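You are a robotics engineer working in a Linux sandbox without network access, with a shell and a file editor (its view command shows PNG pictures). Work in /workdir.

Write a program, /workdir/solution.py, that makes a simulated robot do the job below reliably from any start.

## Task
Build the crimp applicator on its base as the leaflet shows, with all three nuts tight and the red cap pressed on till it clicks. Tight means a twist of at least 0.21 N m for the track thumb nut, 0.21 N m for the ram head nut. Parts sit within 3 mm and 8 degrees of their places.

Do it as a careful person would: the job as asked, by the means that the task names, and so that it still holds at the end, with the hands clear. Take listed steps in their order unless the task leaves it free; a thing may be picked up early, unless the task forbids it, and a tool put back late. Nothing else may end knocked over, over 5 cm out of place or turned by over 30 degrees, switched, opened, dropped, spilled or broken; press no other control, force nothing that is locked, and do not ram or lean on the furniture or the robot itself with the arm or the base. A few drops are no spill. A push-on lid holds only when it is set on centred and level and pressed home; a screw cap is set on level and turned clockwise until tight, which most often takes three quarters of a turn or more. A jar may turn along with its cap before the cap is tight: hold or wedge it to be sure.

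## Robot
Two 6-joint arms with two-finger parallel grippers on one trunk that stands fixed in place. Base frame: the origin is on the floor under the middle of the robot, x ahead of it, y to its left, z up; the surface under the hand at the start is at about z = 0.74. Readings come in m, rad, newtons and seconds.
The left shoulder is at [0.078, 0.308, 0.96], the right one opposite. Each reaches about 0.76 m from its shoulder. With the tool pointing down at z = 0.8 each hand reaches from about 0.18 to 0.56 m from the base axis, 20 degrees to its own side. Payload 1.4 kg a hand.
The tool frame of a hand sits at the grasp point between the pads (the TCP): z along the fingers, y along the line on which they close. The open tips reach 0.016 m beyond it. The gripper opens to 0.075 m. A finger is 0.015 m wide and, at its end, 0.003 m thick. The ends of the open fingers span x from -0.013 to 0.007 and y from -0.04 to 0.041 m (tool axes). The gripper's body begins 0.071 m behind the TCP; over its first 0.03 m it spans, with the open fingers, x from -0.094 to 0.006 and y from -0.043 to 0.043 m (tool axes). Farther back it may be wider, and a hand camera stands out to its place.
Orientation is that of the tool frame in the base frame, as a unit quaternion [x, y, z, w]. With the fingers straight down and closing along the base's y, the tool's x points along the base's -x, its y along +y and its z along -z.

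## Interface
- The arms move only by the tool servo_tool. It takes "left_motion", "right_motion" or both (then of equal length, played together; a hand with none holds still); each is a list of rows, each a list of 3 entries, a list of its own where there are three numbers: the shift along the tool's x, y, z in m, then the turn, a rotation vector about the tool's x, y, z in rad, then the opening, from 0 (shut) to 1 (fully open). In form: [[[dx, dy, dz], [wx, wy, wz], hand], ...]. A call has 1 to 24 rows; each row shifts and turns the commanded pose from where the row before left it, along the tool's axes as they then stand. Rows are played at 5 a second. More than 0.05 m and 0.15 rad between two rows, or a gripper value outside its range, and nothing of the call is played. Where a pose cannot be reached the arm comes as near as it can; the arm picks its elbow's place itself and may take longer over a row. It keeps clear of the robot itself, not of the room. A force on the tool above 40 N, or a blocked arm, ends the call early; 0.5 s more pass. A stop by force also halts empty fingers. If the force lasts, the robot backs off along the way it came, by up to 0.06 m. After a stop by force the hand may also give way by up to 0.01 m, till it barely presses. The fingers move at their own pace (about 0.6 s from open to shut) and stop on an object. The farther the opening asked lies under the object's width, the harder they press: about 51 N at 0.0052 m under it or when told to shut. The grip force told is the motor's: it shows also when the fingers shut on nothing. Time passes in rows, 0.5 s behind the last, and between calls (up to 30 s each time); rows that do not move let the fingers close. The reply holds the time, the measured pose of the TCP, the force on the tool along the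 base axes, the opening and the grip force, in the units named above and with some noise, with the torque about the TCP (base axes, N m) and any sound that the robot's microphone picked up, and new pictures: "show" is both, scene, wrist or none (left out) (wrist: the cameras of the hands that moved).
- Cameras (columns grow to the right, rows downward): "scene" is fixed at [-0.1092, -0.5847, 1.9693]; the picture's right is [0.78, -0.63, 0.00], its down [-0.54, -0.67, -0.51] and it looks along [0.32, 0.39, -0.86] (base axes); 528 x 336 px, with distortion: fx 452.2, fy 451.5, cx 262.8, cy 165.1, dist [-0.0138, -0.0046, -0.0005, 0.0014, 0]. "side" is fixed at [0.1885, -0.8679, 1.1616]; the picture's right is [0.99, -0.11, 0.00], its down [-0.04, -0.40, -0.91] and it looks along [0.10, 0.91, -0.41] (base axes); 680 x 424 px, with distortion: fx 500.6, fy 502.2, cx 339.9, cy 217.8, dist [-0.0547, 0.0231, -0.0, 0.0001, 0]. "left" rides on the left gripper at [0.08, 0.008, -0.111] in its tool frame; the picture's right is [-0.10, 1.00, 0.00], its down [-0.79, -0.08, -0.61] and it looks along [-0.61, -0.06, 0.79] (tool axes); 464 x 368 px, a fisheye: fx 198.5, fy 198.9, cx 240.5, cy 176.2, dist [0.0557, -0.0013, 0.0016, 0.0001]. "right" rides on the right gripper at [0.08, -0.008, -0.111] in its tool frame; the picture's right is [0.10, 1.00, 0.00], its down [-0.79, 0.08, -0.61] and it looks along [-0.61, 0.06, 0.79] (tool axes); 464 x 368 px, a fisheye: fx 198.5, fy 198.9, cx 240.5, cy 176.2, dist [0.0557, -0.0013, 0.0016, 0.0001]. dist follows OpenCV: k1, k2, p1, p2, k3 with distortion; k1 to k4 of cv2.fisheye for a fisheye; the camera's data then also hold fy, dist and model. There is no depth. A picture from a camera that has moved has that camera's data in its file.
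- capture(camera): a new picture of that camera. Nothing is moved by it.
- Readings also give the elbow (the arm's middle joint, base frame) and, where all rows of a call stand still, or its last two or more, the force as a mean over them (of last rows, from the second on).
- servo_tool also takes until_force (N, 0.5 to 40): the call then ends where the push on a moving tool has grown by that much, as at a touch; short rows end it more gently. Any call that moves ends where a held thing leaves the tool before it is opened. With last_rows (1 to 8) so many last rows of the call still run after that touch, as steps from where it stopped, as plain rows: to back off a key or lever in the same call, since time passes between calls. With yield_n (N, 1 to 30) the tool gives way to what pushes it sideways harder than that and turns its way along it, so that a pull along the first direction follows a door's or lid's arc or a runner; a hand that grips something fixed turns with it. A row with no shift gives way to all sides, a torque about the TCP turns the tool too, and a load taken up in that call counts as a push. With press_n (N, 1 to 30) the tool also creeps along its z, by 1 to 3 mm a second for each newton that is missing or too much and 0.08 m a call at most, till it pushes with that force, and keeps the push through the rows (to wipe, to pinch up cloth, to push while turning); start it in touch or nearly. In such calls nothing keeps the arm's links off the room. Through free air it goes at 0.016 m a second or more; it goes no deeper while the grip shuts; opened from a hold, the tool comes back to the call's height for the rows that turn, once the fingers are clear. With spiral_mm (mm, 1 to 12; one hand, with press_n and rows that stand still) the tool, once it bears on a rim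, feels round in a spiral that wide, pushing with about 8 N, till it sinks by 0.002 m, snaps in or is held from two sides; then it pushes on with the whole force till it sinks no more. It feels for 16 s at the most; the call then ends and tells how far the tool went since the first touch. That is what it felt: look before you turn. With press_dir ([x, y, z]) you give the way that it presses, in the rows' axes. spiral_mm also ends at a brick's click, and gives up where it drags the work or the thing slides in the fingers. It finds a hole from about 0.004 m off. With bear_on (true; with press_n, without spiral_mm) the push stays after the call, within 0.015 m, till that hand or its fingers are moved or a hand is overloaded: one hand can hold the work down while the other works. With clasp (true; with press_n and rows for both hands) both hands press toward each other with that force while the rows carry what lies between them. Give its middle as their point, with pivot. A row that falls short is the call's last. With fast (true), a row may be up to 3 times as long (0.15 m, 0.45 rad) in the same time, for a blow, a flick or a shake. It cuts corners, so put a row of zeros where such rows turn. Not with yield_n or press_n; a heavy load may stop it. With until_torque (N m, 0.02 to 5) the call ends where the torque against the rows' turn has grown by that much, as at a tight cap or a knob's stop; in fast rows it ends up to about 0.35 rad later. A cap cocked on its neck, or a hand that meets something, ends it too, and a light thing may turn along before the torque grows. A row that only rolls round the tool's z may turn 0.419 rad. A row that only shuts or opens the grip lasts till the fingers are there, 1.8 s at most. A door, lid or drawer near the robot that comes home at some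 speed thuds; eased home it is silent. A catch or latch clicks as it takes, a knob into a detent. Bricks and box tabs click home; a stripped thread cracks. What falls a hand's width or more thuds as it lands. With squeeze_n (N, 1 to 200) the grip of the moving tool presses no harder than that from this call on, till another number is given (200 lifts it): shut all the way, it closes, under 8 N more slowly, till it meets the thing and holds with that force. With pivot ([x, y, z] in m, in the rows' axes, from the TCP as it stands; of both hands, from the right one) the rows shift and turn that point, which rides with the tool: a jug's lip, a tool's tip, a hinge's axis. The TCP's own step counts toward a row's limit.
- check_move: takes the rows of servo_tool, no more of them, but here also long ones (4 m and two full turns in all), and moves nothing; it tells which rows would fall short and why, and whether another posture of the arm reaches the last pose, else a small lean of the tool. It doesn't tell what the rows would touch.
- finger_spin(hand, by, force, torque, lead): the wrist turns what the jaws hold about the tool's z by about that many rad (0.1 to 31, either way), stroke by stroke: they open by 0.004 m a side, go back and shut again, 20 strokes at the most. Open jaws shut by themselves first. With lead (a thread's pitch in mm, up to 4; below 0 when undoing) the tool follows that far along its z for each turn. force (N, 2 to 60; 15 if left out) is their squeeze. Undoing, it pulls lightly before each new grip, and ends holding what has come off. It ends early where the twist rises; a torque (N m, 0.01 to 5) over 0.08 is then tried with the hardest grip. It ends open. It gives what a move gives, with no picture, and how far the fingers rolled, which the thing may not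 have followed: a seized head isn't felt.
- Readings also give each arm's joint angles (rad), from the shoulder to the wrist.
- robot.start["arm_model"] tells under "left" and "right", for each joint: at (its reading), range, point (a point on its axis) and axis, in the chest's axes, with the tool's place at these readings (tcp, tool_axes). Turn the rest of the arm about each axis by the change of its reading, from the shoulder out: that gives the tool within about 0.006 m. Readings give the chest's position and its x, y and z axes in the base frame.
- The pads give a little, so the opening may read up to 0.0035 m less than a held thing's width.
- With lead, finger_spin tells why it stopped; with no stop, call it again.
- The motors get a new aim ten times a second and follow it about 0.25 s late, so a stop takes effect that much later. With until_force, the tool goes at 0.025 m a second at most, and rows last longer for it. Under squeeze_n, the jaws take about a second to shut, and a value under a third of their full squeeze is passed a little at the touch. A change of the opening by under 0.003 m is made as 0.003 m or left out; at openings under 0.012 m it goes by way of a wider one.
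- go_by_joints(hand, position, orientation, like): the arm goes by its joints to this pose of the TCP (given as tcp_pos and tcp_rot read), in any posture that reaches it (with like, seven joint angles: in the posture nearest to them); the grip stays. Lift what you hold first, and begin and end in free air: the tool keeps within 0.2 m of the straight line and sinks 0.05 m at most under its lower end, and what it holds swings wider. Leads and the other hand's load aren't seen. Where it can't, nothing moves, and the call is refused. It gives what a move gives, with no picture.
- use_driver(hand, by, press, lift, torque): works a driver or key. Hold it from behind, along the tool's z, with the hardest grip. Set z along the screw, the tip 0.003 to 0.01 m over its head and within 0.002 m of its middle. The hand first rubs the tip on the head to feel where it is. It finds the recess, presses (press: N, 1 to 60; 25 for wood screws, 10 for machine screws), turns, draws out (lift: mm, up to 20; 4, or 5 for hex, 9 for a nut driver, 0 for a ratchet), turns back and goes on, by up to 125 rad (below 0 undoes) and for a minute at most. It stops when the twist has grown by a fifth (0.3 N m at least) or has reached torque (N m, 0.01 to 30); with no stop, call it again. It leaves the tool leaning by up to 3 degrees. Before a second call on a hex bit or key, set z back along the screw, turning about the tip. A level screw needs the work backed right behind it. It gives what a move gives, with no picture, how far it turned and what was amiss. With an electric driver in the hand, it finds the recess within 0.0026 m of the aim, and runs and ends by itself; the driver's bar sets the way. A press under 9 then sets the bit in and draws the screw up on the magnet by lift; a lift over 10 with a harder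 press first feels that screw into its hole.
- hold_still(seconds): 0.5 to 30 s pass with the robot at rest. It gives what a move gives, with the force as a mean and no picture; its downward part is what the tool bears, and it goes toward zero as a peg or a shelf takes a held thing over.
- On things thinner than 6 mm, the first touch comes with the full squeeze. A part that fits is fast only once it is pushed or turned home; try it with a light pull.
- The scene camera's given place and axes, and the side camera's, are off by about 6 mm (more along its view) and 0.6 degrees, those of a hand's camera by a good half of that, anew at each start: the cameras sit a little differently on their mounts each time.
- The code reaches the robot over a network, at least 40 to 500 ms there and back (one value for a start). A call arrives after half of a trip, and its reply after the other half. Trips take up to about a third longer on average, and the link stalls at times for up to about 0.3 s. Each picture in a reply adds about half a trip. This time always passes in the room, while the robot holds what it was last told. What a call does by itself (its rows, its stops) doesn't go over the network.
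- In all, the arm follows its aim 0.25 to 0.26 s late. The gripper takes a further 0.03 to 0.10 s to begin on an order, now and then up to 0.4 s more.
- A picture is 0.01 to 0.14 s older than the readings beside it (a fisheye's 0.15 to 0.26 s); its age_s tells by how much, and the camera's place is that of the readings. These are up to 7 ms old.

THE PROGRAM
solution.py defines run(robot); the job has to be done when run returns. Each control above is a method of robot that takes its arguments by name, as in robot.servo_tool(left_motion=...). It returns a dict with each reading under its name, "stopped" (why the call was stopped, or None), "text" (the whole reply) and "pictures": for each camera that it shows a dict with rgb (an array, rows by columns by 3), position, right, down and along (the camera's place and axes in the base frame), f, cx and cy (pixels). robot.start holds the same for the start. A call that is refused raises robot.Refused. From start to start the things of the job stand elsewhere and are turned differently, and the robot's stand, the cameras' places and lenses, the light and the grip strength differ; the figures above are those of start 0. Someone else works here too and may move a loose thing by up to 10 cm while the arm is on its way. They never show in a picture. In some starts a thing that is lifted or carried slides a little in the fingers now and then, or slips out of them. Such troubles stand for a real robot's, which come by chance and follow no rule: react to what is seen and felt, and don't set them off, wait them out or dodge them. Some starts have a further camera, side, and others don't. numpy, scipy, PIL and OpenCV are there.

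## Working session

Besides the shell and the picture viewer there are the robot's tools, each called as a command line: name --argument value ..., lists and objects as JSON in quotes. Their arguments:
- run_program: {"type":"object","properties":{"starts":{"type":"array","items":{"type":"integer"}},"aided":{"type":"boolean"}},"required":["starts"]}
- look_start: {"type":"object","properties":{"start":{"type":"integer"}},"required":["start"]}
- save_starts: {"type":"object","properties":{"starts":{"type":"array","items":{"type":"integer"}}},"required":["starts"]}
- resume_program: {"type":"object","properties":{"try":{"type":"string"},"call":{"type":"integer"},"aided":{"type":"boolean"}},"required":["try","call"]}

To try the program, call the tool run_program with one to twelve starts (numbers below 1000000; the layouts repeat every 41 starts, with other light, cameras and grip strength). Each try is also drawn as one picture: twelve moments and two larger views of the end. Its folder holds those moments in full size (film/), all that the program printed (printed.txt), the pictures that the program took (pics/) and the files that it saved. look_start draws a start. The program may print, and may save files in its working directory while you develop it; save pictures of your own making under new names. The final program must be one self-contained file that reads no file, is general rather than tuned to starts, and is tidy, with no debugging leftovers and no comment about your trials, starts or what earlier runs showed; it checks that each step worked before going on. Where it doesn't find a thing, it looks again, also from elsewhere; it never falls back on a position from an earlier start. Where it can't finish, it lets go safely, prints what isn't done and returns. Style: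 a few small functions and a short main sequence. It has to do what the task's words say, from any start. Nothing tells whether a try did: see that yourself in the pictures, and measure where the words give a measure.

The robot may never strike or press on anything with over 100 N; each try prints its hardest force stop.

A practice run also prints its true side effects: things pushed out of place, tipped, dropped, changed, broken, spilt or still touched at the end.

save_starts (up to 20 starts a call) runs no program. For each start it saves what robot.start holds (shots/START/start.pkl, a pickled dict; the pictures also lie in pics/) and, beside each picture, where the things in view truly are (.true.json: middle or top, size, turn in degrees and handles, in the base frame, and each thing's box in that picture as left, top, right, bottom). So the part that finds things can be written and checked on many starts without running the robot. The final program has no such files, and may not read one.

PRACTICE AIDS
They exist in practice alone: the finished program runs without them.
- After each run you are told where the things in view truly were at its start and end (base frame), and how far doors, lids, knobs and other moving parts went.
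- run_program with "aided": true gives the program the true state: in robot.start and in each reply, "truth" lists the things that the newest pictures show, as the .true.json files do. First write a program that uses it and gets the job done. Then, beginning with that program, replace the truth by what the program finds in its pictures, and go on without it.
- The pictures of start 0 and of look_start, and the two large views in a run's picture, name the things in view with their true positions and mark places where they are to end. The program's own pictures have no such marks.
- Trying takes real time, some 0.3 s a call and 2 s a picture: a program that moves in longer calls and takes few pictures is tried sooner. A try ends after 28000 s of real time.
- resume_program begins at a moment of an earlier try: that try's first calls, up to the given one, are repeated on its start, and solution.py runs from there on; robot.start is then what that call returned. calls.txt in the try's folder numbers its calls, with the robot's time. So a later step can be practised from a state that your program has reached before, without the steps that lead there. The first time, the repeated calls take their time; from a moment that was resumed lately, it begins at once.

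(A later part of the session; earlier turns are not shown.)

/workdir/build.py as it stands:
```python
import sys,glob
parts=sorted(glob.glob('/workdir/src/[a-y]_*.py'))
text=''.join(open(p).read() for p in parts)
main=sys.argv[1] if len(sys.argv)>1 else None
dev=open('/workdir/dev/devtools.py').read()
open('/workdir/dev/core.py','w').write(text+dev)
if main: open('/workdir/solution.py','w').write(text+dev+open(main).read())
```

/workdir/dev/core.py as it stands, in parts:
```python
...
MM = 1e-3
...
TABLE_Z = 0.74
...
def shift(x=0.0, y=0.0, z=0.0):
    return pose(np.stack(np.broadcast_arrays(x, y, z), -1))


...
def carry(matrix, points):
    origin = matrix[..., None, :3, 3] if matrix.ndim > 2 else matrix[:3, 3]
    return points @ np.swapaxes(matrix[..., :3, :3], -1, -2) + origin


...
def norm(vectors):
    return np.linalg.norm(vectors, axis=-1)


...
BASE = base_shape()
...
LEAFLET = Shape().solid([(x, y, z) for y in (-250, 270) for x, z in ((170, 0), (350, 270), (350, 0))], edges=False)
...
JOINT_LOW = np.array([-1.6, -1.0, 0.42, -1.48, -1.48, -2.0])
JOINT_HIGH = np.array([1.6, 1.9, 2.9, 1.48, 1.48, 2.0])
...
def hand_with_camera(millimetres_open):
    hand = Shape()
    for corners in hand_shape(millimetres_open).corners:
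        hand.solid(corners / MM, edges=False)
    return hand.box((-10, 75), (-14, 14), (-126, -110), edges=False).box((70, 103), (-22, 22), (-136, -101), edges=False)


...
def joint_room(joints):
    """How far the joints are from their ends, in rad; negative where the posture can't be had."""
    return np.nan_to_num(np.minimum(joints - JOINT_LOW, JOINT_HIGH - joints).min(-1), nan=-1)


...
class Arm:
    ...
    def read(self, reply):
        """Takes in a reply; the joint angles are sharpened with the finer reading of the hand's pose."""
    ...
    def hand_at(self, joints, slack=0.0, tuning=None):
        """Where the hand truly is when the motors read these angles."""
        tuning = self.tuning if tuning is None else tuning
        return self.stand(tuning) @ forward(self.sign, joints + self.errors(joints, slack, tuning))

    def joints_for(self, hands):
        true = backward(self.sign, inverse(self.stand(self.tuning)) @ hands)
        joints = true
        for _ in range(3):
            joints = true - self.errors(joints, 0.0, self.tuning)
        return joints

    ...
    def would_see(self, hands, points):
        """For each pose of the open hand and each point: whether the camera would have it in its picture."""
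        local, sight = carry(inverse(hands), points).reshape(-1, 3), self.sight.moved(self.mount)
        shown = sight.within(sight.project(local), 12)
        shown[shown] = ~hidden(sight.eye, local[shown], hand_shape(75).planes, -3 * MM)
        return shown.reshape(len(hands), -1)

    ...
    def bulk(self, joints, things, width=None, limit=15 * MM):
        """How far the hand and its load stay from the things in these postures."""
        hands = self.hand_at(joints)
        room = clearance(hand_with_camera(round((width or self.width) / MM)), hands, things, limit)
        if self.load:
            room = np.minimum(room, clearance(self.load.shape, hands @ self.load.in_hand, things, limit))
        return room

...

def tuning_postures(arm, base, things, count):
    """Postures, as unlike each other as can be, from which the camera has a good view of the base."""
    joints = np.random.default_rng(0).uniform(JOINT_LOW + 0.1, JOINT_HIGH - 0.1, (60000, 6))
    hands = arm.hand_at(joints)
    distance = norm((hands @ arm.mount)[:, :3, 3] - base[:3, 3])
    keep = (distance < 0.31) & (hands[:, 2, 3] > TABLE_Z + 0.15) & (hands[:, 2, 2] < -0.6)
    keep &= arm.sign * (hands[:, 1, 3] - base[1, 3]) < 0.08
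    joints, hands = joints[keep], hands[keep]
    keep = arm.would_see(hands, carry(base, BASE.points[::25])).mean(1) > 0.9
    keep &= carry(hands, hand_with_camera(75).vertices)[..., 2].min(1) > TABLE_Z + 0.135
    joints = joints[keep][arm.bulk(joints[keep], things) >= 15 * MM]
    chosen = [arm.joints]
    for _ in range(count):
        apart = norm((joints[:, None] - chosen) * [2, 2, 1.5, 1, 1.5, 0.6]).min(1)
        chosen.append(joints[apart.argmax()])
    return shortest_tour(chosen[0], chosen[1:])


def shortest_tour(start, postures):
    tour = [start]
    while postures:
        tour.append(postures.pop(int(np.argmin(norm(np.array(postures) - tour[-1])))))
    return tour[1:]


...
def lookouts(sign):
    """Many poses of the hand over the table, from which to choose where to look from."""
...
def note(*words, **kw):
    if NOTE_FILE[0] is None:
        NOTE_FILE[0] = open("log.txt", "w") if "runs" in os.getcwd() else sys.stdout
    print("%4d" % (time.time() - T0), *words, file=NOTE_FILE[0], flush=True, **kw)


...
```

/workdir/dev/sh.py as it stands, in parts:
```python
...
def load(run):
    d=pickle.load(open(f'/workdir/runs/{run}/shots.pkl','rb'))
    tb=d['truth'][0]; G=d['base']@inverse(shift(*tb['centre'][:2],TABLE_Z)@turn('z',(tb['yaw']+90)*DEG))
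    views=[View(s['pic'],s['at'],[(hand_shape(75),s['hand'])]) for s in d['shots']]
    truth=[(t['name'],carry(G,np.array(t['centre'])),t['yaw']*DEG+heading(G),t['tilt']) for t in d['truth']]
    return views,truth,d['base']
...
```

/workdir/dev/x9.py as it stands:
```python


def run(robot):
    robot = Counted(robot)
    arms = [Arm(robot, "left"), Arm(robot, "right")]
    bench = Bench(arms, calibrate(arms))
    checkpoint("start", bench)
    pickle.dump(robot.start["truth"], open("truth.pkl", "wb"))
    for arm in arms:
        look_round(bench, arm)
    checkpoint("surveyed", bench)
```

```bash
cd /workdir && for r in runs/033_start*; do echo == $r; grep -v "^ *[0-9]* left [0-9]\|^ *[0-9]* right [0-9]" $r/log.txt | grep -A0 "search\|fingers\|CHECK\|unseen"; done; cat runs/033_start9/log.txt; cat runs/033_start0/log.txt
```

```text
== runs/033_start0
   4 search 0.4693315812508822 817 [0.44 0.   0.75]
   7 left fingers [ 1.38  2.21 -1.93 -0.6   1.93 -2.39] 0.6221453996806904
  23 search 0.4886076180602013 826 [0.43 0.02 0.74]
  28 right fingers [ 3.42 -0.46 -2.96  2.21  0.84 -0.15] 0.5725982442272509
  45 search 0.47028260395734495 819 [0.43 0.03 0.74]
--
  47 CHECKPOINT start 50
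  50 unseen [0.27 0.48 0.81]
  68 unseen [0.28 0.47 0.63]
  81 CHECKPOINT surveyed 79
== runs/033_start1
   4 search 0.32547690432537524 821 [0.48 0.09 0.74]
   7 left fingers [ 0.6   5.42 -4.57 -1.62 -9.49 -6.  ] 0.5522807610734781
  21 search 0.4564506285443602 826 [0.49 0.06 0.74]
  24 right fingers [ 0.91  0.23 -6.02  3.56  1.68  0.19] 0.5940627778643262
  41 search 0.3186183118674451 819 [0.5  0.07 0.74]
--
  42 CHECKPOINT start 50
  46 unseen [0.21 0.53 0.83]
  60 unseen [0.24 0.52 0.78]
  72 CHECKPOINT surveyed 79
== runs/033_start2
   4 search 0.4597268128088773 795 [ 0.52 -0.03  0.74]
   7 left fingers [ 1.81 -0.29  0.45  3.39  1.08 -1.57] 0.6562843362385985
  23 search 0.374443727439219 784 [ 0.53 -0.04  0.73]
  27 right fingers [ 0.47  0.56 -0.71  5.54 -4.8  -7.17] 0.6154898793496759
  40 search 0.4759236293264566 737 [ 0.55 -0.02  0.74]
--
  42 CHECKPOINT start 50
  46 unseen [0.26 0.59 0.71]
  62 unseen [0.31 0.58 0.82]
  75 CHECKPOINT surveyed 81
== runs/033_start9
   4 search 0.2357810840047495 672 [ 0.59 -0.02  0.74]
   6 search 0.3944133088093601 814 [ 0.59 -0.02  0.74]
   9 left fingers [-2.11  0.93 -4.29 -0.04 -3.27  1.66] 0.6592927800876518
  24 search 0.4545516182006931 708 [ 0.59 -0.03  0.75]
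   4 search 0.2357810840047495 672 [ 0.59 -0.02  0.74]
   6 search 0.3944133088093601 814 [ 0.59 -0.02  0.74]
   6 left 0.39 814 [ 0.    0.   -3.08  5.82  2.9  -0.01]
   7 left 0.38 787 [ -7.81  -9.91   1.    -2.74  19.92 -11.06]
   9 left 0.43 788 [-1.91 -0.77 -5.18  3.75  1.52 -4.17]
   9 left fingers [-2.11  0.93 -4.29 -0.04 -3.27  1.66] 0.6592927800876518
  11 left 0.4 818 [ 0.19  1.99  0.15  1.31 -5.06  0.41]
  12 left 0.39 800 [-0.34 -0.09  1.13  0.62  2.05 -1.87]
  13 left 0.4 798 [-0.06  0.29 -0.17  0.97  0.19  0.75]
  14 left 0.4 801 [ 0.1   0.07 -0.18  1.31 -0.83 -0.2 ]
  15 left 0.39 794 [-0.06 -0.26  0.31 -2.52  0.21  0.5 ]
  17 left 0.42 762 [-0.47  0.32 -0.61  1.02  3.55  2.96]
  19 left 0.54 614 [-2.27 -0.07 -1.41 -5.37 -0.67  1.03]
  24 search 0.4545516182006931 708 [ 0.59 -0.03  0.75]
   4 search 0.4693315812508822 817 [0.44 0.   0.75]
   4 left 0.47 817 [  0.     0.     7.28 -24.62 -38.33  -0.46]
   6 left 0.48 802 [  4.77  -3.18   3.35  -2.02 -11.3    3.04]
   7 left 0.46 814 [ 0.31  2.13 -1.11 -0.22  1.23  6.49]
   7 left fingers [ 1.38  2.21 -1.93 -0.6   1.93 -2.39] 0.6221453996806904
   9 left 0.46 760 [ 0.55  2.59 -2.82  1.48  2.87  2.55]
  11 left 0.5 784 [-0.73  0.52 -0.24  1.85 -0.06 -6.77]
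  13 left 0.51 822 [-0.93 -0.38 -0.3  -0.65  1.49 -3.58]
  14 left 0.47 721 [ 0.31  0.17  0.26 -2.86  0.9  -0.09]
  16 left 0.49 764 [ 0.25 -0.48  0.98 -1.08 -2.65  2.45]
  18 left 0.54 546 [ 0.66  0.02  0.86  2.55 -0.06 -0.25]
  19 left 0.51 604 [ 0.36  0.03  0.65 -1.78 -5.09  0.96]
  23 search 0.4886076180602013 826 [0.43 0.02 0.74]
  23 right 0.49 826 [ 2.38  4.42  0.42  2.17 25.01  4.37]
  26 right 0.48 824 [-1.21 -0.76 -0.87  0.08  3.32 -1.7 ]
  28 right 0.51 758 [ 1.44 -0.62  1.34  6.72  2.36 -1.5 ]
  28 right fingers [ 3.42 -0.46 -2.96  2.21  0.84 -0.15] 0.5725982442272509
  30 right 0.48 773 [ 1.18  0.11  0.02 -4.86 -3.84 -1.31]
  33 right 0.56 633 [-0.03  2.09  1.26  6.85 -0.79  4.69]
  35 right 0.54 636 [ 0.33 -0.55  0.13 -1.45 -1.18  0.12]
  36 right 0.56 647 [ 0.4  -0.07  0.15 -0.71 -1.73  1.07]
  38 right 0.55 639 [ 0.03 -0.36 -0.01  0.3   0.72 -0.59]
  39 right 0.52 671 [ 0.82  0.13  0.88  1.72 -3.38 -0.79]
  41 right 0.53 611 [ 0.57  0.1   0.4  -1.07 -3.43  0.18]
  45 search 0.47028260395734495 819 [0.43 0.03 0.74]
  45 left 0.47 819 [ 0.5   0.52 -0.55  3.14 -2.81  2.74]
  47
misses
[[ 0.11 -0.05 -0.16 -1.06 -1.99 -0.01]
 [-0.06 -0.01 -0.1   2.82  0.43 -0.06]
 [-0.07  0.43  0.25  1.78  0.94  2.07]
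 [-0.2  -0.07 -0.3  -1.55  1.89  0.45]
 [-0.1  -0.07  0.2   0.49 -0.4  -1.68]
 [-0.54 -0.39 -0.24 -0.61  0.05 -2.92]
 [-0.13  0.16 -0.45 -2.37  1.84 -0.34]
 [-0.04 -0.22  0.11 -0.35 -1.1   1.72]
 [-0.08 -0.03  0.26  1.03  2.76 -0.14]
 [ 0.1   0.07  0.46 -1.6  -3.41  0.48]
 [ 0.39  0.43 -0.38  2.59 -2.65  2.41]
 [-0.02 -0.46 -0.44 -1.58  0.46 -1.17]
 [-0.34  0.13 -0.29 -0.98  1.01 -0.84]
 [-0.27  0.07 -0.1   2.63  2.07  0.41]
 [ 0.09 -0.03 -0.28 -0.89  1.24 -1.46]
 [-0.43  0.25  0.18  1.08  0.81  1.81]
 [-0.01 -0.09  0.2  -0.13  0.08  0.68]
 [ 0.09 -0.03 -0.07 -0.41  0.09  0.78]
 [-0.16 -0.01  0.16  0.74  1.31  0.29]
 [ 0.3  -0.21  0.24  0.39 -2.01 -0.67]
 [ 0.09 -0.02 -0.   -0.7  -1.39  0.34]]
[[  1.48   0.21   0.28   2.42   0.54  -1.91]
 [ -0.     0.06   0.04   0.49   0.92   0.  ]
 [  0.16   0.07   0.01   0.01   0.03   0.11]
 [  0.26   0.77  -1.15   4.76 -18.82   1.37]
 [ -0.83  -0.18   0.64   1.12  -1.92   0.38]]
[[  1.28   0.6    0.48  -1.45   0.44  -0.22]
 [ -0.     0.01  -0.     0.41   0.47  -0.  ]
 [  0.11   0.01   0.01   0.01   0.01   0.01]
 [ -0.26  -0.77   0.59   0.9  -17.71   1.2 ]
 [ -3.91  -0.68   3.92  -1.02  -0.5   -0.39]]
  47 CHECKPOINT start 50
  50 unseen [0.27 0.48 0.81]
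  68 unseen [0.28 0.47 0.63]
  81 CHECKPOINT surveyed 79
```

```bash
cd /workdir && cat > dev/t11.py <<'E'
from core import *
class R: pass
for s in (9,10,15,30,34,40,0):
    r=R(); r.start=pickle.load(open(f'/workdir/shots/{s}/start.pkl','rb'))
    r.start.setdefault('text','')
    for side in ('left','right'):
        arm=Arm(r,side)
        base=shift(0.585,-0.03,TABLE_Z)
        joints = np.random.default_rng(0).uniform(JOINT_LOW + 0.1, JOINT_HIGH - 0.1, (60000, 6))
        hands = arm.hand_at(joints)
        distance = norm((hands @ arm.mount)[:, :3, 3] - base[:3, 3])
        keep = (distance < 0.31) & (hands[:, 2, 3] > TABLE_Z + 0.15) & (hands[:, 2, 2] < -0.6)
        keep &= arm.sign * (hands[:, 1, 3] - base[1, 3]) < 0.08
        n0=keep.sum()
        joints, hands = joints[keep], hands[keep]
        ws=arm.would_see(hands, carry(base, BASE.points[::25])).mean(1)
        keep = ws > 0.9
        n1=keep.sum()
        keep &= carry(hands, hand_with_camera(75).vertices)[..., 2].min(1) > TABLE_Z + 0.135
        n2=keep.sum()
        things=[(BASE, base), (LEAFLET, base)]
        n3=(arm.bulk(joints[keep], things) >= 15 * MM).sum()
        print(s,side,n0,n1,n2,n3,arm.sight.focal,arm.sight.centre,arm.sight.image.shape, ws.max())
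E
cd dev && python t11.py
```

```text
9 left 28 5 5 5 [198.5 198.9] [240.5 176.2] (368, 464, 3) 1.0
9 right 30 4 1 1 [198.5 198.9] [240.5 176.2] (368, 464, 3) 1.0
10 left 28 5 5 5 [198.5 198.9] [240.5 176.2] (368, 464, 3) 1.0
10 right 30 4 1 1 [198.5 198.9] [240.5 176.2] (368, 464, 3) 1.0
15 left 28 5 5 5 [198.5 198.9] [240.5 176.2] (368, 464, 3) 1.0
15 right 30 4 1 1 [198.5 198.9] [240.5 176.2] (368, 464, 3) 1.0
30 left 28 5 5 5 [198.5 198.9] [240.5 176.2] (368, 464, 3) 1.0
30 right 30 4 1 1 [198.5 198.9] [240.5 176.2] (368, 464, 3) 1.0
34 left 28 5 5 5 [198.5 198.9] [240.5 176.2] (368, 464, 3) 1.0
34 right 30 4 1 1 [198.5 198.9] [240.5 176.2] (368, 464, 3) 1.0
40 left 28 5 5 5 [198.5 198.9] [240.5 176.2] (368, 464, 3) 1.0
40 right 30 4 1 1 [198.5 198.9] [240.5 176.2] (368, 464, 3) 1.0
0 left 28 5 5 5 [198.5 198.9] [240.5 176.2] (368, 464, 3) 1.0
0 right 30 4 1 1 [198.5 198.9] [240.5 176.2] (368, 464, 3) 1.0
```

```bash
cd /workdir && python - <<'E'
import re
p='src/f_calibrate.py'
s=open(p).read()
old=s[s.index('def tuning_postures'):s.index('def shortest_tour')]
new='''def tuning_postures(arm, base, things, count):
    """Postures, as unlike each other as can be, from which the camera has a good view of the base."""
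    hands = lookouts(arm.sign)
    keep = (norm((hands @ arm.mount)[:, :3, 3] - base[:3, 3]) < 0.32) & (hands[:, 2, 3] > TABLE_Z + 0.15)
    hands = hands[keep & (hands[:, 2, 2] < -0.6) & (arm.sign * (hands[:, 1, 3] - base[1, 3]) < 0.08)][:1500]
    hands = hands[carry(hands, hand_with_camera(75).vertices)[..., 2].min(1) > TABLE_Z + 0.135]
    joints = arm.joints_for(hands[arm.would_see(hands, carry(base, BASE.points[::25])).mean(1) > 0.85])
    joints = joints[(joint_room(joints) > 0.03) & (arm.bulk(joints, things) >= 15 * MM)]
    chosen = [arm.joints]
    for _ in range(min(count, len(joints))):
        apart = norm((joints[:, None] - chosen) * [2, 2, 1.5, 1, 1.5, 0.6]).min(1)
        chosen.append(joints[apart.argmax()])
    note("tuning from", len(joints))
    return shortest_tour(chosen[0], chosen[1:])


'''
s=s.replace(old,new)
open(p,'w').write(s)
E
python build.py dev/x9.py; cat > dev/t11.py <<'E'
from core import *
class R: pass
r=R(); r.start=pickle.load(open(f'/workdir/shots/9/start.pkl','rb'))
r.start.setdefault('text','')
for b in ((0.585,-0.03),(0.585,0.1),(0.435,0.02),(0.485,-0.08)):
    for side in ('left','right'):
        arm=Arm(r,side)
        base=shift(*b,TABLE_Z)
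        P=np.array(tuning_postures(arm,base,[(BASE, base), (LEAFLET, base)],9))
        print(b,side,len(lookouts(arm.sign)),P.min(0),P.max(0))
E
cd dev && python t11.py
```

```text
   3 tuning from 131
(0.585, -0.03) left 43259 [-0.87  0.35  0.57 -0.06 -0.66 -1.87] [-0.26  1.02  1.94  1.34  0.77  1.48]
   7 tuning from 126
(0.585, -0.03) right 43553 [ 0.2   0.23  0.52 -0.03 -0.5  -1.66] [0.76 1.09 2.05 1.3  0.82 1.65]
   7 tuning from 238
(0.585, 0.1) left 43259 [-0.77  0.24  0.53 -0.11 -0.89 -1.71] [-0.12  1.04  2.14  1.25  0.75  1.84]
   7 tuning from 46
(0.585, 0.1) right 43553 [ 0.37  0.57  0.57  0.19 -0.81 -1.58] [0.86 1.11 1.54 1.28 0.77 1.39]
   7 tuning from 285
(0.435, 0.02) left 43259 [-0.98 -0.11  0.56  0.04 -0.74 -1.79] [-0.09  1.06  2.38  1.37  0.84  1.78]
   7 tuning from 217
(0.435, 0.02) right 43553 [ 0.33 -0.08  0.7   0.15 -0.74 -1.75] [1.03 1.   2.37 1.36 0.84 1.66]
   7 tuning from 239
(0.485, -0.08) left 43259 [-1.09  0.27  0.54 -0.04 -0.84 -1.67] [-0.52  1.07  2.04  1.37  0.87  1.36]
   7 tuning from 234
(0.485, -0.08) right 43553 [-0.   -0.05  0.66 -0.15 -0.89 -1.85] [0.78 0.99 2.44 1.37 0.83 1.79]
```

run_program --starts '[9,4,17,23,26,33,8,11,13,37,7,30]' --aided true

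```text
start 9: the program ran to its end; ended at 151 s after 81 calls; force stops 0; side effects: none; picture: runs/034_start9/film.png
truly, at the start (base frame, m): applicator base middle [0.585, -0.03, 0.778], turned -90.0 degrees; track spacer middle [0.418, 0.208, 0.756], turned -42.0 degrees; drag washer middle [0.495, 0.21, 0.752], turned -90.0 degrees; track spacer middle [0.496, 0.122, 0.756], turned 75.0 degrees; drag washer middle [0.394, 0.169, 0.749], turned -161.0 degrees; feed track middle [0.413, 0.281, 0.753], turned -156.0 degrees; strip guide middle [0.51, 0.305, 0.752], turned -90.0 degrees; pivot bush middle [0.627, 0.21, 0.754], turned -90.0 degrees; feed lever middle [0.39, 0.378, 0.749], turned -88.0 degrees; applicator ram middle [0.586, -0.225, 0.8], turned -90.0 degrees; wire anvil middle [0.498, -0.195, 0.761], turned -145.0 degrees; wire crimper middle [0.627, -0.315, 0.779], turned -90.0 degrees; insulation anvil middle [0.53, -0.349, 0.761], turned 42.0 degrees; insulation crimper middle [0.627, -0.385, 0.779], turned -90.0 degrees; wire dial middle [0.498, -0.245, 0.753], turned 67.0 degrees; insulation dial middle [0.396, -0.258, 0.752], turned 134.0 degrees
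truly, at the end (base frame, m): applicator base middle [0.585, -0.03, 0.778], turned -90.0 degrees; track spacer middle [0.418, 0.208, 0.756], turned -42.0 degrees; drag washer middle [0.495, 0.21, 0.752], turned -90.0 degrees; track spacer middle [0.496, 0.122, 0.756], turned 75.0 degrees; drag washer middle [0.394, 0.169, 0.749], turned -161.0 degrees; feed track middle [0.413, 0.281, 0.753], turned -156.0 degrees; strip guide middle [0.51, 0.305, 0.752], turned -90.0 degrees; pivot bush middle [0.627, 0.21, 0.754], turned -90.0 degrees; feed lever middle [0.39, 0.378, 0.749], turned -88.0 degrees; applicator ram middle [0.586, -0.225, 0.8], turned -90.0 degrees; wire anvil middle [0.498, -0.195, 0.761], turned -145.0 degrees; wire crimper middle [0.627, -0.315, 0.779], turned -90.0 degrees; insulation anvil middle [0.53, -0.349, 0.761], turned 42.0 degrees; insulation crimper middle [0.627, -0.385, 0.779], turned -90.0 degrees; wire dial middle [0.498, -0.245, 0.753], turned 67.0 degrees; insulation dial middle [0.396, -0.258, 0.752], turned 134.0 degrees

start 4: the program ran to its end; ended at 151 s after 80 calls; force stops 0; side effects: none; picture: runs/034_start4/film.png
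truly, at the start (base frame, m): applicator base middle [0.432, 0.125, 0.778], turned -91.0 degrees; track spacer middle [0.289, 0.376, 0.756], turned -154.0 degrees; drag washer middle [0.345, 0.36, 0.752], turned -90.0 degrees; track spacer middle [0.269, 0.327, 0.756], turned -12.0 degrees; drag washer middle [0.323, 0.265, 0.749], turned -67.0 degrees; feed track middle [0.255, 0.456, 0.753], turned 175.0 degrees; strip guide middle [0.36, 0.455, 0.752], turned -90.0 degrees; pivot bush middle [0.477, 0.36, 0.754], turned -90.0 degrees; feed lever middle [0.455, 0.509, 0.753], turned 44.0 degrees; applicator ram middle [0.436, -0.075, 0.8], turned -90.0 degrees; wire anvil middle [0.359, 0.0, 0.749], turned 92.0 degrees; wire crimper middle [0.477, -0.165, 0.779], turned -90.0 degrees; insulation anvil middle [0.265, -0.178, 0.761], turned 60.0 degrees; insulation crimper middle [0.477, -0.235, 0.779], turned -90.0 degrees; wire dial middle [0.264, -0.073, 0.753], turned -17.0 degrees; insulation dial middle [0.316, -0.135, 0.753], turned 56.0 degrees
truly, at the end (base frame, m): applicator base middle [0.432, 0.125, 0.778], turned -91.0 degrees; track spacer middle [0.289, 0.376, 0.756], turned -154.0 degrees; drag washer middle [0.345, 0.36, 0.752], turned -90.0 degrees; track spacer middle [0.269, 0.327, 0.756], turned -12.0 degrees; drag washer middle [0.323, 0.265, 0.749], turned -67.0 degrees; feed track middle [0.255, 0.456, 0.753], turned 175.0 degrees; strip guide middle [0.36, 0.455, 0.752], turned -90.0 degrees; pivot bush middle [0.477, 0.36, 0.754], turned -90.0 degrees; feed lever middle [0.455, 0.509, 0.753], turned 44.0 degrees; applicator ram middle [0.436, -0.075, 0.8], turned -90.0 degrees; wire anvil middle [0.359, 0.0, 0.749], turned 92.0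 degrees; wire crimper middle [0.477, -0.165, 0.779], turned -90.0 degrees; insulation anvil middle [0.265, -0.178, 0.761], turned 60.0 degrees; insulation crimper middle [0.477, -0.235, 0.779], turned -90.0 degrees; wire dial middle [0.264, -0.073, 0.753], turned -17.0 degrees; insulation dial middle [0.316, -0.135, 0.753], turned 56.0 degrees

start 17: the program ran to its end; ended at 144 s after 79 calls; force stops 0; side effects: none; picture: runs/034_start17/film.png
truly, at the start (base frame, m): applicator base middle [0.485, -0.08, 0.778], turned -90.0 degrees; track spacer middle [0.289, 0.21, 0.748], turned -82.0 degrees; drag washer middle [0.409, 0.17, 0.752], turned -75.0 degrees; track spacer middle [0.35, 0.135, 0.756], turned -36.0 degrees; drag washer middle [0.29, 0.103, 0.748], turned -161.0 degrees; feed track middle [0.341, 0.26, 0.753], turned -90.0 degrees; strip guide middle [0.411, 0.26, 0.752], turned -90.0 degrees; pivot bush middle [0.527, 0.164, 0.754], turned -90.0 degrees; feed lever middle [0.491, 0.276, 0.753], turned 35.0 degrees; applicator ram middle [0.443, -0.205, 0.757], turned -111.0 degrees; wire anvil middle [0.419, -0.354, 0.761], turned 154.0 degrees; wire crimper middle [0.527, -0.365, 0.779], turned -90.0 degrees; insulation anvil middle [0.363, -0.416, 0.761], turned -72.0 degrees; insulation crimper middle [0.527, -0.435, 0.779], turned -90.0 degrees; wire dial middle [0.321, -0.348, 0.753], turned 136.0 degrees; insulation dial middle [0.439, -0.298, 0.753], turned 161.0 degrees
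truly, at the end (base frame, m): applicator base middle [0.485, -0.08, 0.778], turned -90.0 degrees; track spacer middle [0.289, 0.21, 0.748], turned -82.0 degrees; drag washer middle [0.409, 0.17, 0.752], turned -75.0 degrees; track spacer middle [0.35, 0.135, 0.756], turned -36.0 degrees; drag washer middle [0.29, 0.103, 0.748], turned -161.0 degrees; feed track middle [0.341, 0.26, 0.753], turned -90.0 degrees; strip guide middle [0.411, 0.26, 0.752], turned -90.0 degrees; pivot bush middle [0.527, 0.164, 0.754], turned -90.0 degrees; feed lever middle [0.491, 0.276, 0.753], turned 35.0 degrees; applicator ram middle [0.443, -0.205, 0.757], turned -111.0 degrees; wire anvil middle [0.419, -0.354, 0.761], turned 154.0 degrees; wire crimper middle [0.527, -0.365, 0.779], turned -90.0 degrees; insulation anvil middle [0.363, -0.416, 0.761], turned -72.0 degrees; insulation crimper middle [0.527, -0.435, 0.779], turned -90.0 degrees; wire dial middle [0.321, -0.348, 0.753], turned 136.0 degrees; insulation dial middle [0.439, -0.298, 0.753], turned 161.0 degrees

start 23: the program ran to its end; ended at 173 s after 80 calls; force stops 0; side effects: none; picture: runs/034_start23/film.png
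truly, at the start (base frame, m): applicator base middle [0.485, 0.07, 0.778], turned -90.0 degrees; track spacer middle [0.339, 0.321, 0.756], turned 4.0 degrees; drag washer middle [0.403, 0.322, 0.752], turned 73.0 degrees; track spacer middle [0.51, 0.363, 0.756], turned 59.0 degrees; drag washer middle [0.421, 0.227, 0.752], turned -107.0 degrees; feed track middle [0.34, 0.405, 0.753], turned -90.0 degrees; strip guide middle [0.41, 0.405, 0.752], turned -90.0 degrees; pivot bush middle [0.527, 0.31, 0.754], turned -90.0 degrees; feed lever middle [0.507, 0.448, 0.753], turned 133.0 degrees; applicator ram middle [0.331, -0.121, 0.761], turned -132.0 degrees; wire anvil middle [0.418, -0.147, 0.761], turned 127.0 degrees; wire crimper middle [0.527, -0.215, 0.779], turned -90.0 degrees; insulation anvil middle [0.308, -0.371, 0.744], turned 178.0 degrees; insulation crimper middle [0.527, -0.285, 0.779], turned -90.0 degrees; wire dial middle [0.384, -0.07, 0.75], turned -160.0 degrees; insulation dial middle [0.305, -0.18, 0.753], turned -131.0 degrees
truly, at the end (base frame, m): applicator base middle [0.485, 0.07, 0.778], turned -90.0 degrees; track spacer middle [0.339, 0.321, 0.756], turned 4.0 degrees; drag washer middle [0.403, 0.322, 0.752], turned 73.0 degrees; track spacer middle [0.51, 0.363, 0.756], turned 59.0 degrees; drag washer middle [0.421, 0.227, 0.752], turned -107.0 degrees; feed track middle [0.34, 0.405, 0.753], turned -90.0 degrees; strip guide middle [0.41, 0.405, 0.752], turned -90.0 degrees; pivot bush middle [0.527, 0.31, 0.754], turned -90.0 degrees; feed lever middle [0.507, 0.448, 0.753], turned 133.0 degrees; applicator ram middle [0.331, -0.121, 0.761], turned -132.0 degrees; wire anvil middle [0.418, -0.147, 0.761], turned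 127.0 degrees; wire crimper middle [0.527, -0.215, 0.779], turned -90.0 degrees; insulation anvil middle [0.308, -0.371, 0.744], turned 178.0 degrees; insulation crimper middle [0.527, -0.285, 0.779], turned -90.0 degrees; wire dial middle [0.384, -0.07, 0.75], turned -160.0 degrees; insulation dial middle [0.305, -0.18, 0.753], turned -131.0 degrees

start 26: the program ran to its end; ended at 161 s after 78 calls; force stops 0; side effects: none; picture: runs/034_start26/film.png
truly, at the start (base frame, m): applicator base middle [0.485, -0.03, 0.778], turned -90.0 degrees; track spacer middle [0.335, 0.21, 0.756], turned -90.0 degrees; drag washer middle [0.393, 0.199, 0.752], turned -104.0 degrees; track spacer middle [0.355, 0.154, 0.756], turned -177.0 degrees; drag washer middle [0.304, 0.15, 0.752], turned 162.0 degrees; feed track middle [0.34, 0.305, 0.753], turned -90.0 degrees; strip guide middle [0.41, 0.305, 0.752], turned -90.0 degrees; pivot bush middle [0.527, 0.21, 0.754], turned -90.0 degrees; feed lever middle [0.475, 0.332, 0.753], turned 134.0 degrees; applicator ram middle [0.406, -0.183, 0.761], turned -14.0 degrees; wire anvil middle [0.336, -0.2, 0.761], turned -127.0 degrees; wire crimper middle [0.527, -0.315, 0.779], turned -90.0 degrees; insulation anvil middle [0.354, -0.434, 0.761], turned 40.0 degrees; insulation crimper middle [0.527, -0.385, 0.779], turned -90.0 degrees; wire dial middle [0.295, -0.284, 0.752], turned -155.0 degrees; insulation dial middle [0.376, -0.283, 0.753], turned -96.0 degrees
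truly, at the end (base frame, m): applicator base middle [0.485, -0.03, 0.778], turned -90.0 degrees; track spacer middle [0.335, 0.21, 0.756], turned -90.0 degrees; drag washer middle [0.393, 0.199, 0.752], turned -104.0 degrees; track spacer middle [0.355, 0.154, 0.756], turned -177.0 degrees; drag washer middle [0.304, 0.15, 0.752], turned 162.0 degrees; feed track middle [0.34, 0.305, 0.753], turned -90.0 degrees; strip guide middle [0.41, 0.305, 0.752], turned -90.0 degrees; pivot bush middle [0.527, 0.21, 0.754], turned -90.0 degrees; feed lever middle [0.475, 0.332, 0.753], turned 134.0 degrees; applicator ram middle [0.406, -0.183, 0.761], turned -14.0 degrees; wire anvil middle [0.336, -0.2, 0.761], turned -127.0 degrees; wire crimper middle [0.527, -0.315, 0.779], turned -90.0 degrees; insulation anvil middle [0.354, -0.434, 0.761], turned 40.0 degrees; insulation crimper middle [0.527, -0.385, 0.779], turned -90.0 degrees; wire dial middle [0.295, -0.284, 0.752], turned -155.0 degrees; insulation dial middle [0.376, -0.283, 0.753], turned -96.0 degrees

start 33: the program ran to its end; ended at 170 s after 81 calls; force stops 0; side effects: none; picture: runs/034_start33/film.png
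truly, at the start (base frame, m): applicator base middle [0.535, 0.02, 0.778], turned -90.0 degrees; track spacer middle [0.341, 0.25, 0.752], turned -158.0 degrees; drag washer middle [0.445, 0.26, 0.752], turned -90.0 degrees; track spacer middle [0.553, 0.15, 0.75], turned 6.0 degrees; drag washer middle [0.547, 0.437, 0.749], turned -33.0 degrees; feed track middle [0.342, 0.343, 0.752], turned 124.0 degrees; strip guide middle [0.46, 0.355, 0.752], turned -90.0 degrees; pivot bush middle [0.664, 0.095, 0.746], turned 163.0 degrees; feed lever middle [0.597, 0.322, 0.753], turned -119.0 degrees; applicator ram middle [0.469, -0.189, 0.761], turned -166.0 degrees; wire anvil middle [0.455, -0.249, 0.761], turned -136.0 degrees; wire crimper middle [0.577, -0.265, 0.779], turned -90.0 degrees; insulation anvil middle [0.471, -0.332, 0.761], turned 102.0 degrees; insulation crimper middle [0.577, -0.335, 0.779], turned -90.0 degrees; wire dial middle [0.346, -0.173, 0.752], turned -139.0 degrees; insulation dial middle [0.366, -0.26, 0.753], turned 133.0 degrees
truly, at the end (base frame, m): applicator base middle [0.535, 0.02, 0.778], turned -90.0 degrees; track spacer middle [0.341, 0.25, 0.752], turned -158.0 degrees; drag washer middle [0.445, 0.26, 0.752], turned -90.0 degrees; track spacer middle [0.553, 0.15, 0.75], turned 6.0 degrees; drag washer middle [0.547, 0.437, 0.749], turned -33.0 degrees; feed track middle [0.342, 0.343, 0.752], turned 124.0 degrees; strip guide middle [0.46, 0.355, 0.752], turned -90.0 degrees; pivot bush middle [0.664, 0.095, 0.746], turned 163.0 degrees; feed lever middle [0.597, 0.322, 0.753], turned -119.0 degrees; applicator ram middle [0.469, -0.189, 0.761], turned -166.0 degrees; wire anvil middle [0.455, -0.249, 0.761],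 turned -136.0 degrees; wire crimper middle [0.577, -0.265, 0.779], turned -90.0 degrees; insulation anvil middle [0.471, -0.332, 0.761], turned 102.0 degrees; insulation crimper middle [0.577, -0.335, 0.779], turned -90.0 degrees; wire dial middle [0.346, -0.173, 0.752], turned -139.0 degrees; insulation dial middle [0.366, -0.26, 0.753], turned 133.0 degrees

start 8: the program ran to its end; ended at 151 s after 78 calls; force stops 0; side effects: none; picture: runs/034_start8/film.png
truly, at the start (base frame, m): applicator base middle [0.485, -0.03, 0.778], turned -90.0 degrees; track spacer middle [0.324, 0.203, 0.756], turned -47.0 degrees; drag washer middle [0.395, 0.21, 0.752], turned -90.0 degrees; track spacer middle [0.479, 0.285, 0.756], turned -126.0 degrees; drag washer middle [0.394, 0.166, 0.752], turned 72.0 degrees; feed track middle [0.34, 0.305, 0.753], turned -90.0 degrees; strip guide middle [0.41, 0.305, 0.752], turned -90.0 degrees; pivot bush middle [0.527, 0.21, 0.754], turned -90.0 degrees; feed lever middle [0.579, 0.271, 0.751], turned 52.0 degrees; applicator ram middle [0.421, -0.223, 0.761], turned 146.0 degrees; wire anvil middle [0.423, -0.296, 0.761], turned 12.0 degrees; wire crimper middle [0.527, -0.315, 0.779], turned -90.0 degrees; insulation anvil middle [0.496, -0.36, 0.761], turned -62.0 degrees; insulation crimper middle [0.527, -0.385, 0.779], turned -90.0 degrees; wire dial middle [0.298, -0.274, 0.753], turned -117.0 degrees; insulation dial middle [0.366, -0.285, 0.753], turned 177.0 degrees
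truly, at the end (base frame, m): applicator base middle [0.485, -0.03, 0.778], turned -90.0 degrees; track spacer middle [0.324, 0.203, 0.756], turned -47.0 degrees; drag washer middle [0.395, 0.21, 0.752], turned -90.0 degrees; track spacer middle [0.479, 0.285, 0.756], turned -126.0 degrees; drag washer middle [0.394, 0.166, 0.752], turned 72.0 degrees; feed track middle [0.34, 0.305, 0.753], turned -90.0 degrees; strip guide middle [0.41, 0.305, 0.752], turned -90.0 degrees; pivot bush middle [0.527, 0.21, 0.754], turned -90.0 degrees; feed lever middle [0.579, 0.271, 0.751], turned 52.0 degrees; applicator ram middle [0.421, -0.223, 0.761], turned 146.0 degrees; wire anvil middle [0.423, -0.296, 0.761], turned 12.0 degrees; wire crimper middle [0.527, -0.315, 0.779], turned -90.0 degrees; insulation anvil middle [0.496, -0.36, 0.761], turned -62.0 degrees; insulation crimper middle [0.527, -0.385, 0.779], turned -90.0 degrees; wire dial middle [0.298, -0.274, 0.753], turned -117.0 degrees; insulation dial middle [0.366, -0.285, 0.753], turned 177.0 degrees

start 11: the program ran to its end; ended at 150 s after 78 calls; force stops 0; side effects: none; picture: runs/034_start11/film.png
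truly, at the start (base frame, m): applicator base middle [0.425, 0.031, 0.778], turned -92.0 degrees; track spacer middle [0.285, 0.26, 0.756], turned -90.0 degrees; drag washer middle [0.345, 0.26, 0.752], turned -90.0 degrees; track spacer middle [0.24, 0.236, 0.752], turned 97.0 degrees; drag washer middle [0.345, 0.2, 0.752], turned -90.0 degrees; feed track middle [0.29, 0.355, 0.753], turned -90.0 degrees; strip guide middle [0.36, 0.355, 0.752], turned -90.0 degrees; pivot bush middle [0.477, 0.26, 0.754], turned -90.0 degrees; feed lever middle [0.464, 0.315, 0.753], turned 176.0 degrees; applicator ram middle [0.409, -0.194, 0.765], turned -90.0 degrees; wire anvil middle [0.356, -0.242, 0.761], turned 53.0 degrees; wire crimper middle [0.477, -0.265, 0.779], turned -90.0 degrees; insulation anvil middle [0.253, -0.328, 0.761], turned -173.0 degrees; insulation crimper middle [0.477, -0.335, 0.779], turned -90.0 degrees; wire dial middle [0.315, -0.179, 0.753], turned -49.0 degrees; insulation dial middle [0.308, -0.271, 0.753], turned -79.0 degrees
truly, at the end (base frame, m): applicator base middle [0.425, 0.031, 0.778], turned -92.0 degrees; track spacer middle [0.285, 0.26, 0.756], turned -90.0 degrees; drag washer middle [0.345, 0.26, 0.752], turned -90.0 degrees; track spacer middle [0.24, 0.236, 0.752], turned 97.0 degrees; drag washer middle [0.345, 0.2, 0.752], turned -90.0 degrees; feed track middle [0.29, 0.355, 0.753], turned -90.0 degrees; strip guide middle [0.36, 0.355, 0.752], turned -90.0 degrees; pivot bush middle [0.477, 0.26, 0.754], turned -90.0 degrees; feed lever middle [0.464, 0.315, 0.753], turned 176.0 degrees; applicator ram middle [0.409, -0.194, 0.765], turned -90.0 degrees; wire anvil middle [0.356, -0.242, 0.761], turned 53.0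 degrees; wire crimper middle [0.477, -0.265, 0.779], turned -90.0 degrees; insulation anvil middle [0.253, -0.328, 0.761], turned -173.0 degrees; insulation crimper middle [0.477, -0.335, 0.779], turned -90.0 degrees; wire dial middle [0.315, -0.179, 0.753], turned -49.0 degrees; insulation dial middle [0.308, -0.271, 0.753], turned -79.0 degrees

start 13: the program ran to its end; ended at 143 s after 79 calls; force stops 0; side effects: none; picture: runs/034_start13/film.png
truly, at the start (base frame, m): applicator base middle [0.485, 0.12, 0.778], turned -90.0 degrees; track spacer middle [0.358, 0.345, 0.756], turned -59.0 degrees; drag washer middle [0.409, 0.378, 0.752], turned 87.0 degrees; track spacer middle [0.416, 0.304, 0.756], turned -48.0 degrees; drag washer middle [0.375, 0.263, 0.749], turned -12.0 degrees; feed track middle [0.3, 0.45, 0.753], turned 121.0 degrees; strip guide middle [0.41, 0.455, 0.752], turned -90.0 degrees; pivot bush middle [0.527, 0.36, 0.754], turned -90.0 degrees; feed lever middle [0.492, 0.424, 0.753], turned -134.0 degrees; applicator ram middle [0.435, -0.067, 0.761], turned 174.0 degrees; wire anvil middle [0.448, -0.119, 0.761], turned 132.0 degrees; wire crimper middle [0.527, -0.165, 0.779], turned -90.0 degrees; insulation anvil middle [0.357, -0.285, 0.761], turned -18.0 degrees; insulation crimper middle [0.527, -0.235, 0.779], turned -90.0 degrees; wire dial middle [0.302, -0.047, 0.753], turned -21.0 degrees; insulation dial middle [0.367, -0.13, 0.753], turned -88.0 degrees
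truly, at the end (base frame, m): applicator base middle [0.485, 0.12, 0.778], turned -90.0 degrees; track spacer middle [0.358, 0.345, 0.756], turned -59.0 degrees; drag washer middle [0.409, 0.378, 0.752], turned 87.0 degrees; track spacer middle [0.416, 0.304, 0.756], turned -48.0 degrees; drag washer middle [0.375, 0.263, 0.749], turned -12.0 degrees; feed track middle [0.3, 0.45, 0.753], turned 121.0 degrees; strip guide middle [0.41, 0.455, 0.752], turned -90.0 degrees; pivot bush middle [0.527, 0.36, 0.754], turned -90.0 degrees; feed lever middle [0.492, 0.424, 0.753], turned -134.0 degrees; applicator ram middle [0.435, -0.067, 0.761], turned 174.0 degrees; wire anvil middle [0.448, -0.119, 0.761], turned 132.0 degrees; wire crimper middle [0.527, -0.165, 0.779], turned -90.0 degrees; insulation anvil middle [0.357, -0.285, 0.761], turned -18.0 degrees; insulation crimper middle [0.527, -0.235, 0.779], turned -90.0 degrees; wire dial middle [0.302, -0.047, 0.753], turned -21.0 degrees; insulation dial middle [0.367, -0.13, 0.753], turned -88.0 degrees

start 37: the program ran to its end; ended at 162 s after 78 calls; force stops 0; side effects: none; picture: runs/034_start37/film.png
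truly, at the start (base frame, m): applicator base middle [0.485, 0.02, 0.778], turned -90.0 degrees; track spacer middle [0.335, 0.26, 0.756], turned -90.0 degrees; drag washer middle [0.397, 0.243, 0.752], turned 79.0 degrees; track spacer middle [0.291, 0.175, 0.752], turned -166.0 degrees; drag washer middle [0.359, 0.185, 0.752], turned -70.0 degrees; feed track middle [0.292, 0.355, 0.751], turned 90.0 degrees; strip guide middle [0.41, 0.355, 0.752], turned -90.0 degrees; pivot bush middle [0.532, 0.205, 0.754], turned 174.0 degrees; feed lever middle [0.504, 0.34, 0.753], turned 4.0 degrees; applicator ram middle [0.486, -0.175, 0.8], turned -90.0 degrees; wire anvil middle [0.321, -0.177, 0.761], turned -50.0 degrees; wire crimper middle [0.527, -0.265, 0.779], turned -90.0 degrees; insulation anvil middle [0.282, -0.282, 0.753], turned 137.0 degrees; insulation crimper middle [0.527, -0.335, 0.779], turned -90.0 degrees; wire dial middle [0.384, -0.122, 0.751], turned -105.0 degrees; insulation dial middle [0.408, -0.19, 0.753], turned 18.0 degrees
truly, at the end (base frame, m): applicator base middle [0.485, 0.02, 0.778], turned -90.0 degrees; track spacer middle [0.335, 0.26, 0.756], turned -90.0 degrees; drag washer middle [0.397, 0.243, 0.752], turned 79.0 degrees; track spacer middle [0.291, 0.175, 0.752], turned -166.0 degrees; drag washer middle [0.359, 0.185, 0.752], turned -70.0 degrees; feed track middle [0.292, 0.355, 0.751], turned 90.0 degrees; strip guide middle [0.41, 0.355, 0.752], turned -90.0 degrees; pivot bush middle [0.532, 0.205, 0.754], turned 174.0 degrees; feed lever middle [0.504, 0.34, 0.753], turned 4.0 degrees; applicator ram middle [0.486, -0.175, 0.8], turned -90.0 degrees; wire anvil middle [0.321, -0.177, 0.761], turned -50.0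 degrees; wire crimper middle [0.527, -0.265, 0.779], turned -90.0 degrees; insulation anvil middle [0.282, -0.282, 0.753], turned 137.0 degrees; insulation crimper middle [0.527, -0.335, 0.779], turned -90.0 degrees; wire dial middle [0.384, -0.122, 0.751], turned -105.0 degrees; insulation dial middle [0.408, -0.19, 0.753], turned 18.0 degrees

start 7: the program ran to its end; ended at 228 s after 127 calls; force stops 0; side effects: none; picture: runs/034_start7/film.png
truly, at the start (base frame, m): applicator base middle [0.535, -0.03, 0.778], turned -90.0 degrees; track spacer middle [0.385, 0.21, 0.756], turned -90.0 degrees; drag washer middle [0.5, 0.286, 0.752], turned 61.0 degrees; track spacer middle [0.385, 0.15, 0.756], turned -90.0 degrees; drag washer middle [0.348, 0.119, 0.749], turned 108.0 degrees; feed track middle [0.39, 0.305, 0.753], turned -90.0 degrees; strip guide middle [0.46, 0.305, 0.752], turned -90.0 degrees; pivot bush middle [0.638, 0.059, 0.746], turned 3.0 degrees; feed lever middle [0.52, 0.387, 0.752], turned 138.0 degrees; applicator ram middle [0.536, -0.225, 0.8], turned -90.0 degrees; wire anvil middle [0.332, -0.2, 0.749], turned -29.0 degrees; wire crimper middle [0.577, -0.315, 0.779], turned -90.0 degrees; insulation anvil middle [0.368, -0.426, 0.761], turned -171.0 degrees; insulation crimper middle [0.577, -0.385, 0.779], turned -90.0 degrees; wire dial middle [0.437, -0.3, 0.753], turned 4.0 degrees; insulation dial middle [0.339, -0.285, 0.75], turned 178.0 degrees
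truly, at the end (base frame, m): applicator base middle [0.535, -0.03, 0.778], turned -90.0 degrees; track spacer middle [0.385, 0.21, 0.756], turned -90.0 degrees; drag washer middle [0.5, 0.286, 0.752], turned 61.0 degrees; track spacer middle [0.385, 0.15, 0.756], turned -90.0 degrees; drag washer middle [0.348, 0.119, 0.749], turned 108.0 degrees; feed track middle [0.39, 0.305, 0.753], turned -90.0 degrees; strip guide middle [0.46, 0.305, 0.752], turned -90.0 degrees; pivot bush middle [0.638, 0.059, 0.746], turned 3.0 degrees; feed lever middle [0.52, 0.387, 0.752], turned 138.0 degrees; applicator ram middle [0.536, -0.225, 0.8], turned -90.0 degrees; wire anvil middle [0.332, -0.2, 0.749], turned -29.0 degrees; wire crimper middle [0.577, -0.315, 0.779], turned -90.0 degrees; insulation anvil middle [0.368, -0.426, 0.761], turned -171.0 degrees; insulation crimper middle [0.577, -0.385, 0.779], turned -90.0 degrees; wire dial middle [0.437, -0.3, 0.753], turned 4.0 degrees; insulation dial middle [0.339, -0.285, 0.75], turned 178.0 degrees

start 30: the program ran to its end; ended at 240 s after 127 calls; force stops 0; side effects: none; picture: runs/034_start30/film.png
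truly, at the start (base frame, m): applicator base middle [0.585, -0.03, 0.778], turned -90.0 degrees; track spacer middle [0.391, 0.21, 0.752], turned 65.0 degrees; drag washer middle [0.495, 0.21, 0.752], turned -90.0 degrees; track spacer middle [0.447, 0.098, 0.75], turned 4.0 degrees; drag washer middle [0.568, 0.344, 0.752], turned 107.0 degrees; feed track middle [0.44, 0.305, 0.753], turned -90.0 degrees; strip guide middle [0.51, 0.305, 0.752], turned -90.0 degrees; pivot bush middle [0.63, 0.174, 0.754], turned -171.0 degrees; feed lever middle [0.531, 0.388, 0.75], turned 179.0 degrees; applicator ram middle [0.586, -0.225, 0.8], turned -90.0 degrees; wire anvil middle [0.412, -0.191, 0.761], turned 33.0 degrees; wire crimper middle [0.627, -0.315, 0.779], turned -90.0 degrees; insulation anvil middle [0.378, -0.432, 0.753], turned -110.0 degrees; insulation crimper middle [0.627, -0.385, 0.779], turned -90.0 degrees; wire dial middle [0.497, -0.181, 0.753], turned -32.0 degrees; insulation dial middle [0.482, -0.299, 0.753], turned 116.0 degrees
truly, at the end (base frame, m): applicator base middle [0.585, -0.03, 0.778], turned -90.0 degrees; track spacer middle [0.391, 0.21, 0.752], turned 65.0 degrees; drag washer middle [0.495, 0.21, 0.752], turned -90.0 degrees; track spacer middle [0.447, 0.098, 0.75], turned 4.0 degrees; drag washer middle [0.568, 0.344, 0.752], turned 107.0 degrees; feed track middle [0.44, 0.305, 0.753], turned -90.0 degrees; strip guide middle [0.51, 0.305, 0.752], turned -90.0 degrees; pivot bush middle [0.63, 0.174, 0.754], turned -171.0 degrees; feed lever middle [0.531, 0.388, 0.75], turned 179.0 degrees; applicator ram middle [0.586, -0.225, 0.8], turned -90.0 degrees; wire anvil middle [0.412, -0.191, 0.761], turned 33.0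 degrees; wire crimper middle [0.627, -0.315, 0.779], turned -90.0 degrees; insulation anvil middle [0.378, -0.432, 0.753], turned -110.0 degrees; insulation crimper middle [0.627, -0.385, 0.779], turned -90.0 degrees; wire dial middle [0.497, -0.181, 0.753], turned -32.0 degrees; insulation dial middle [0.482, -0.299, 0.753], turned 116.0 degrees
```

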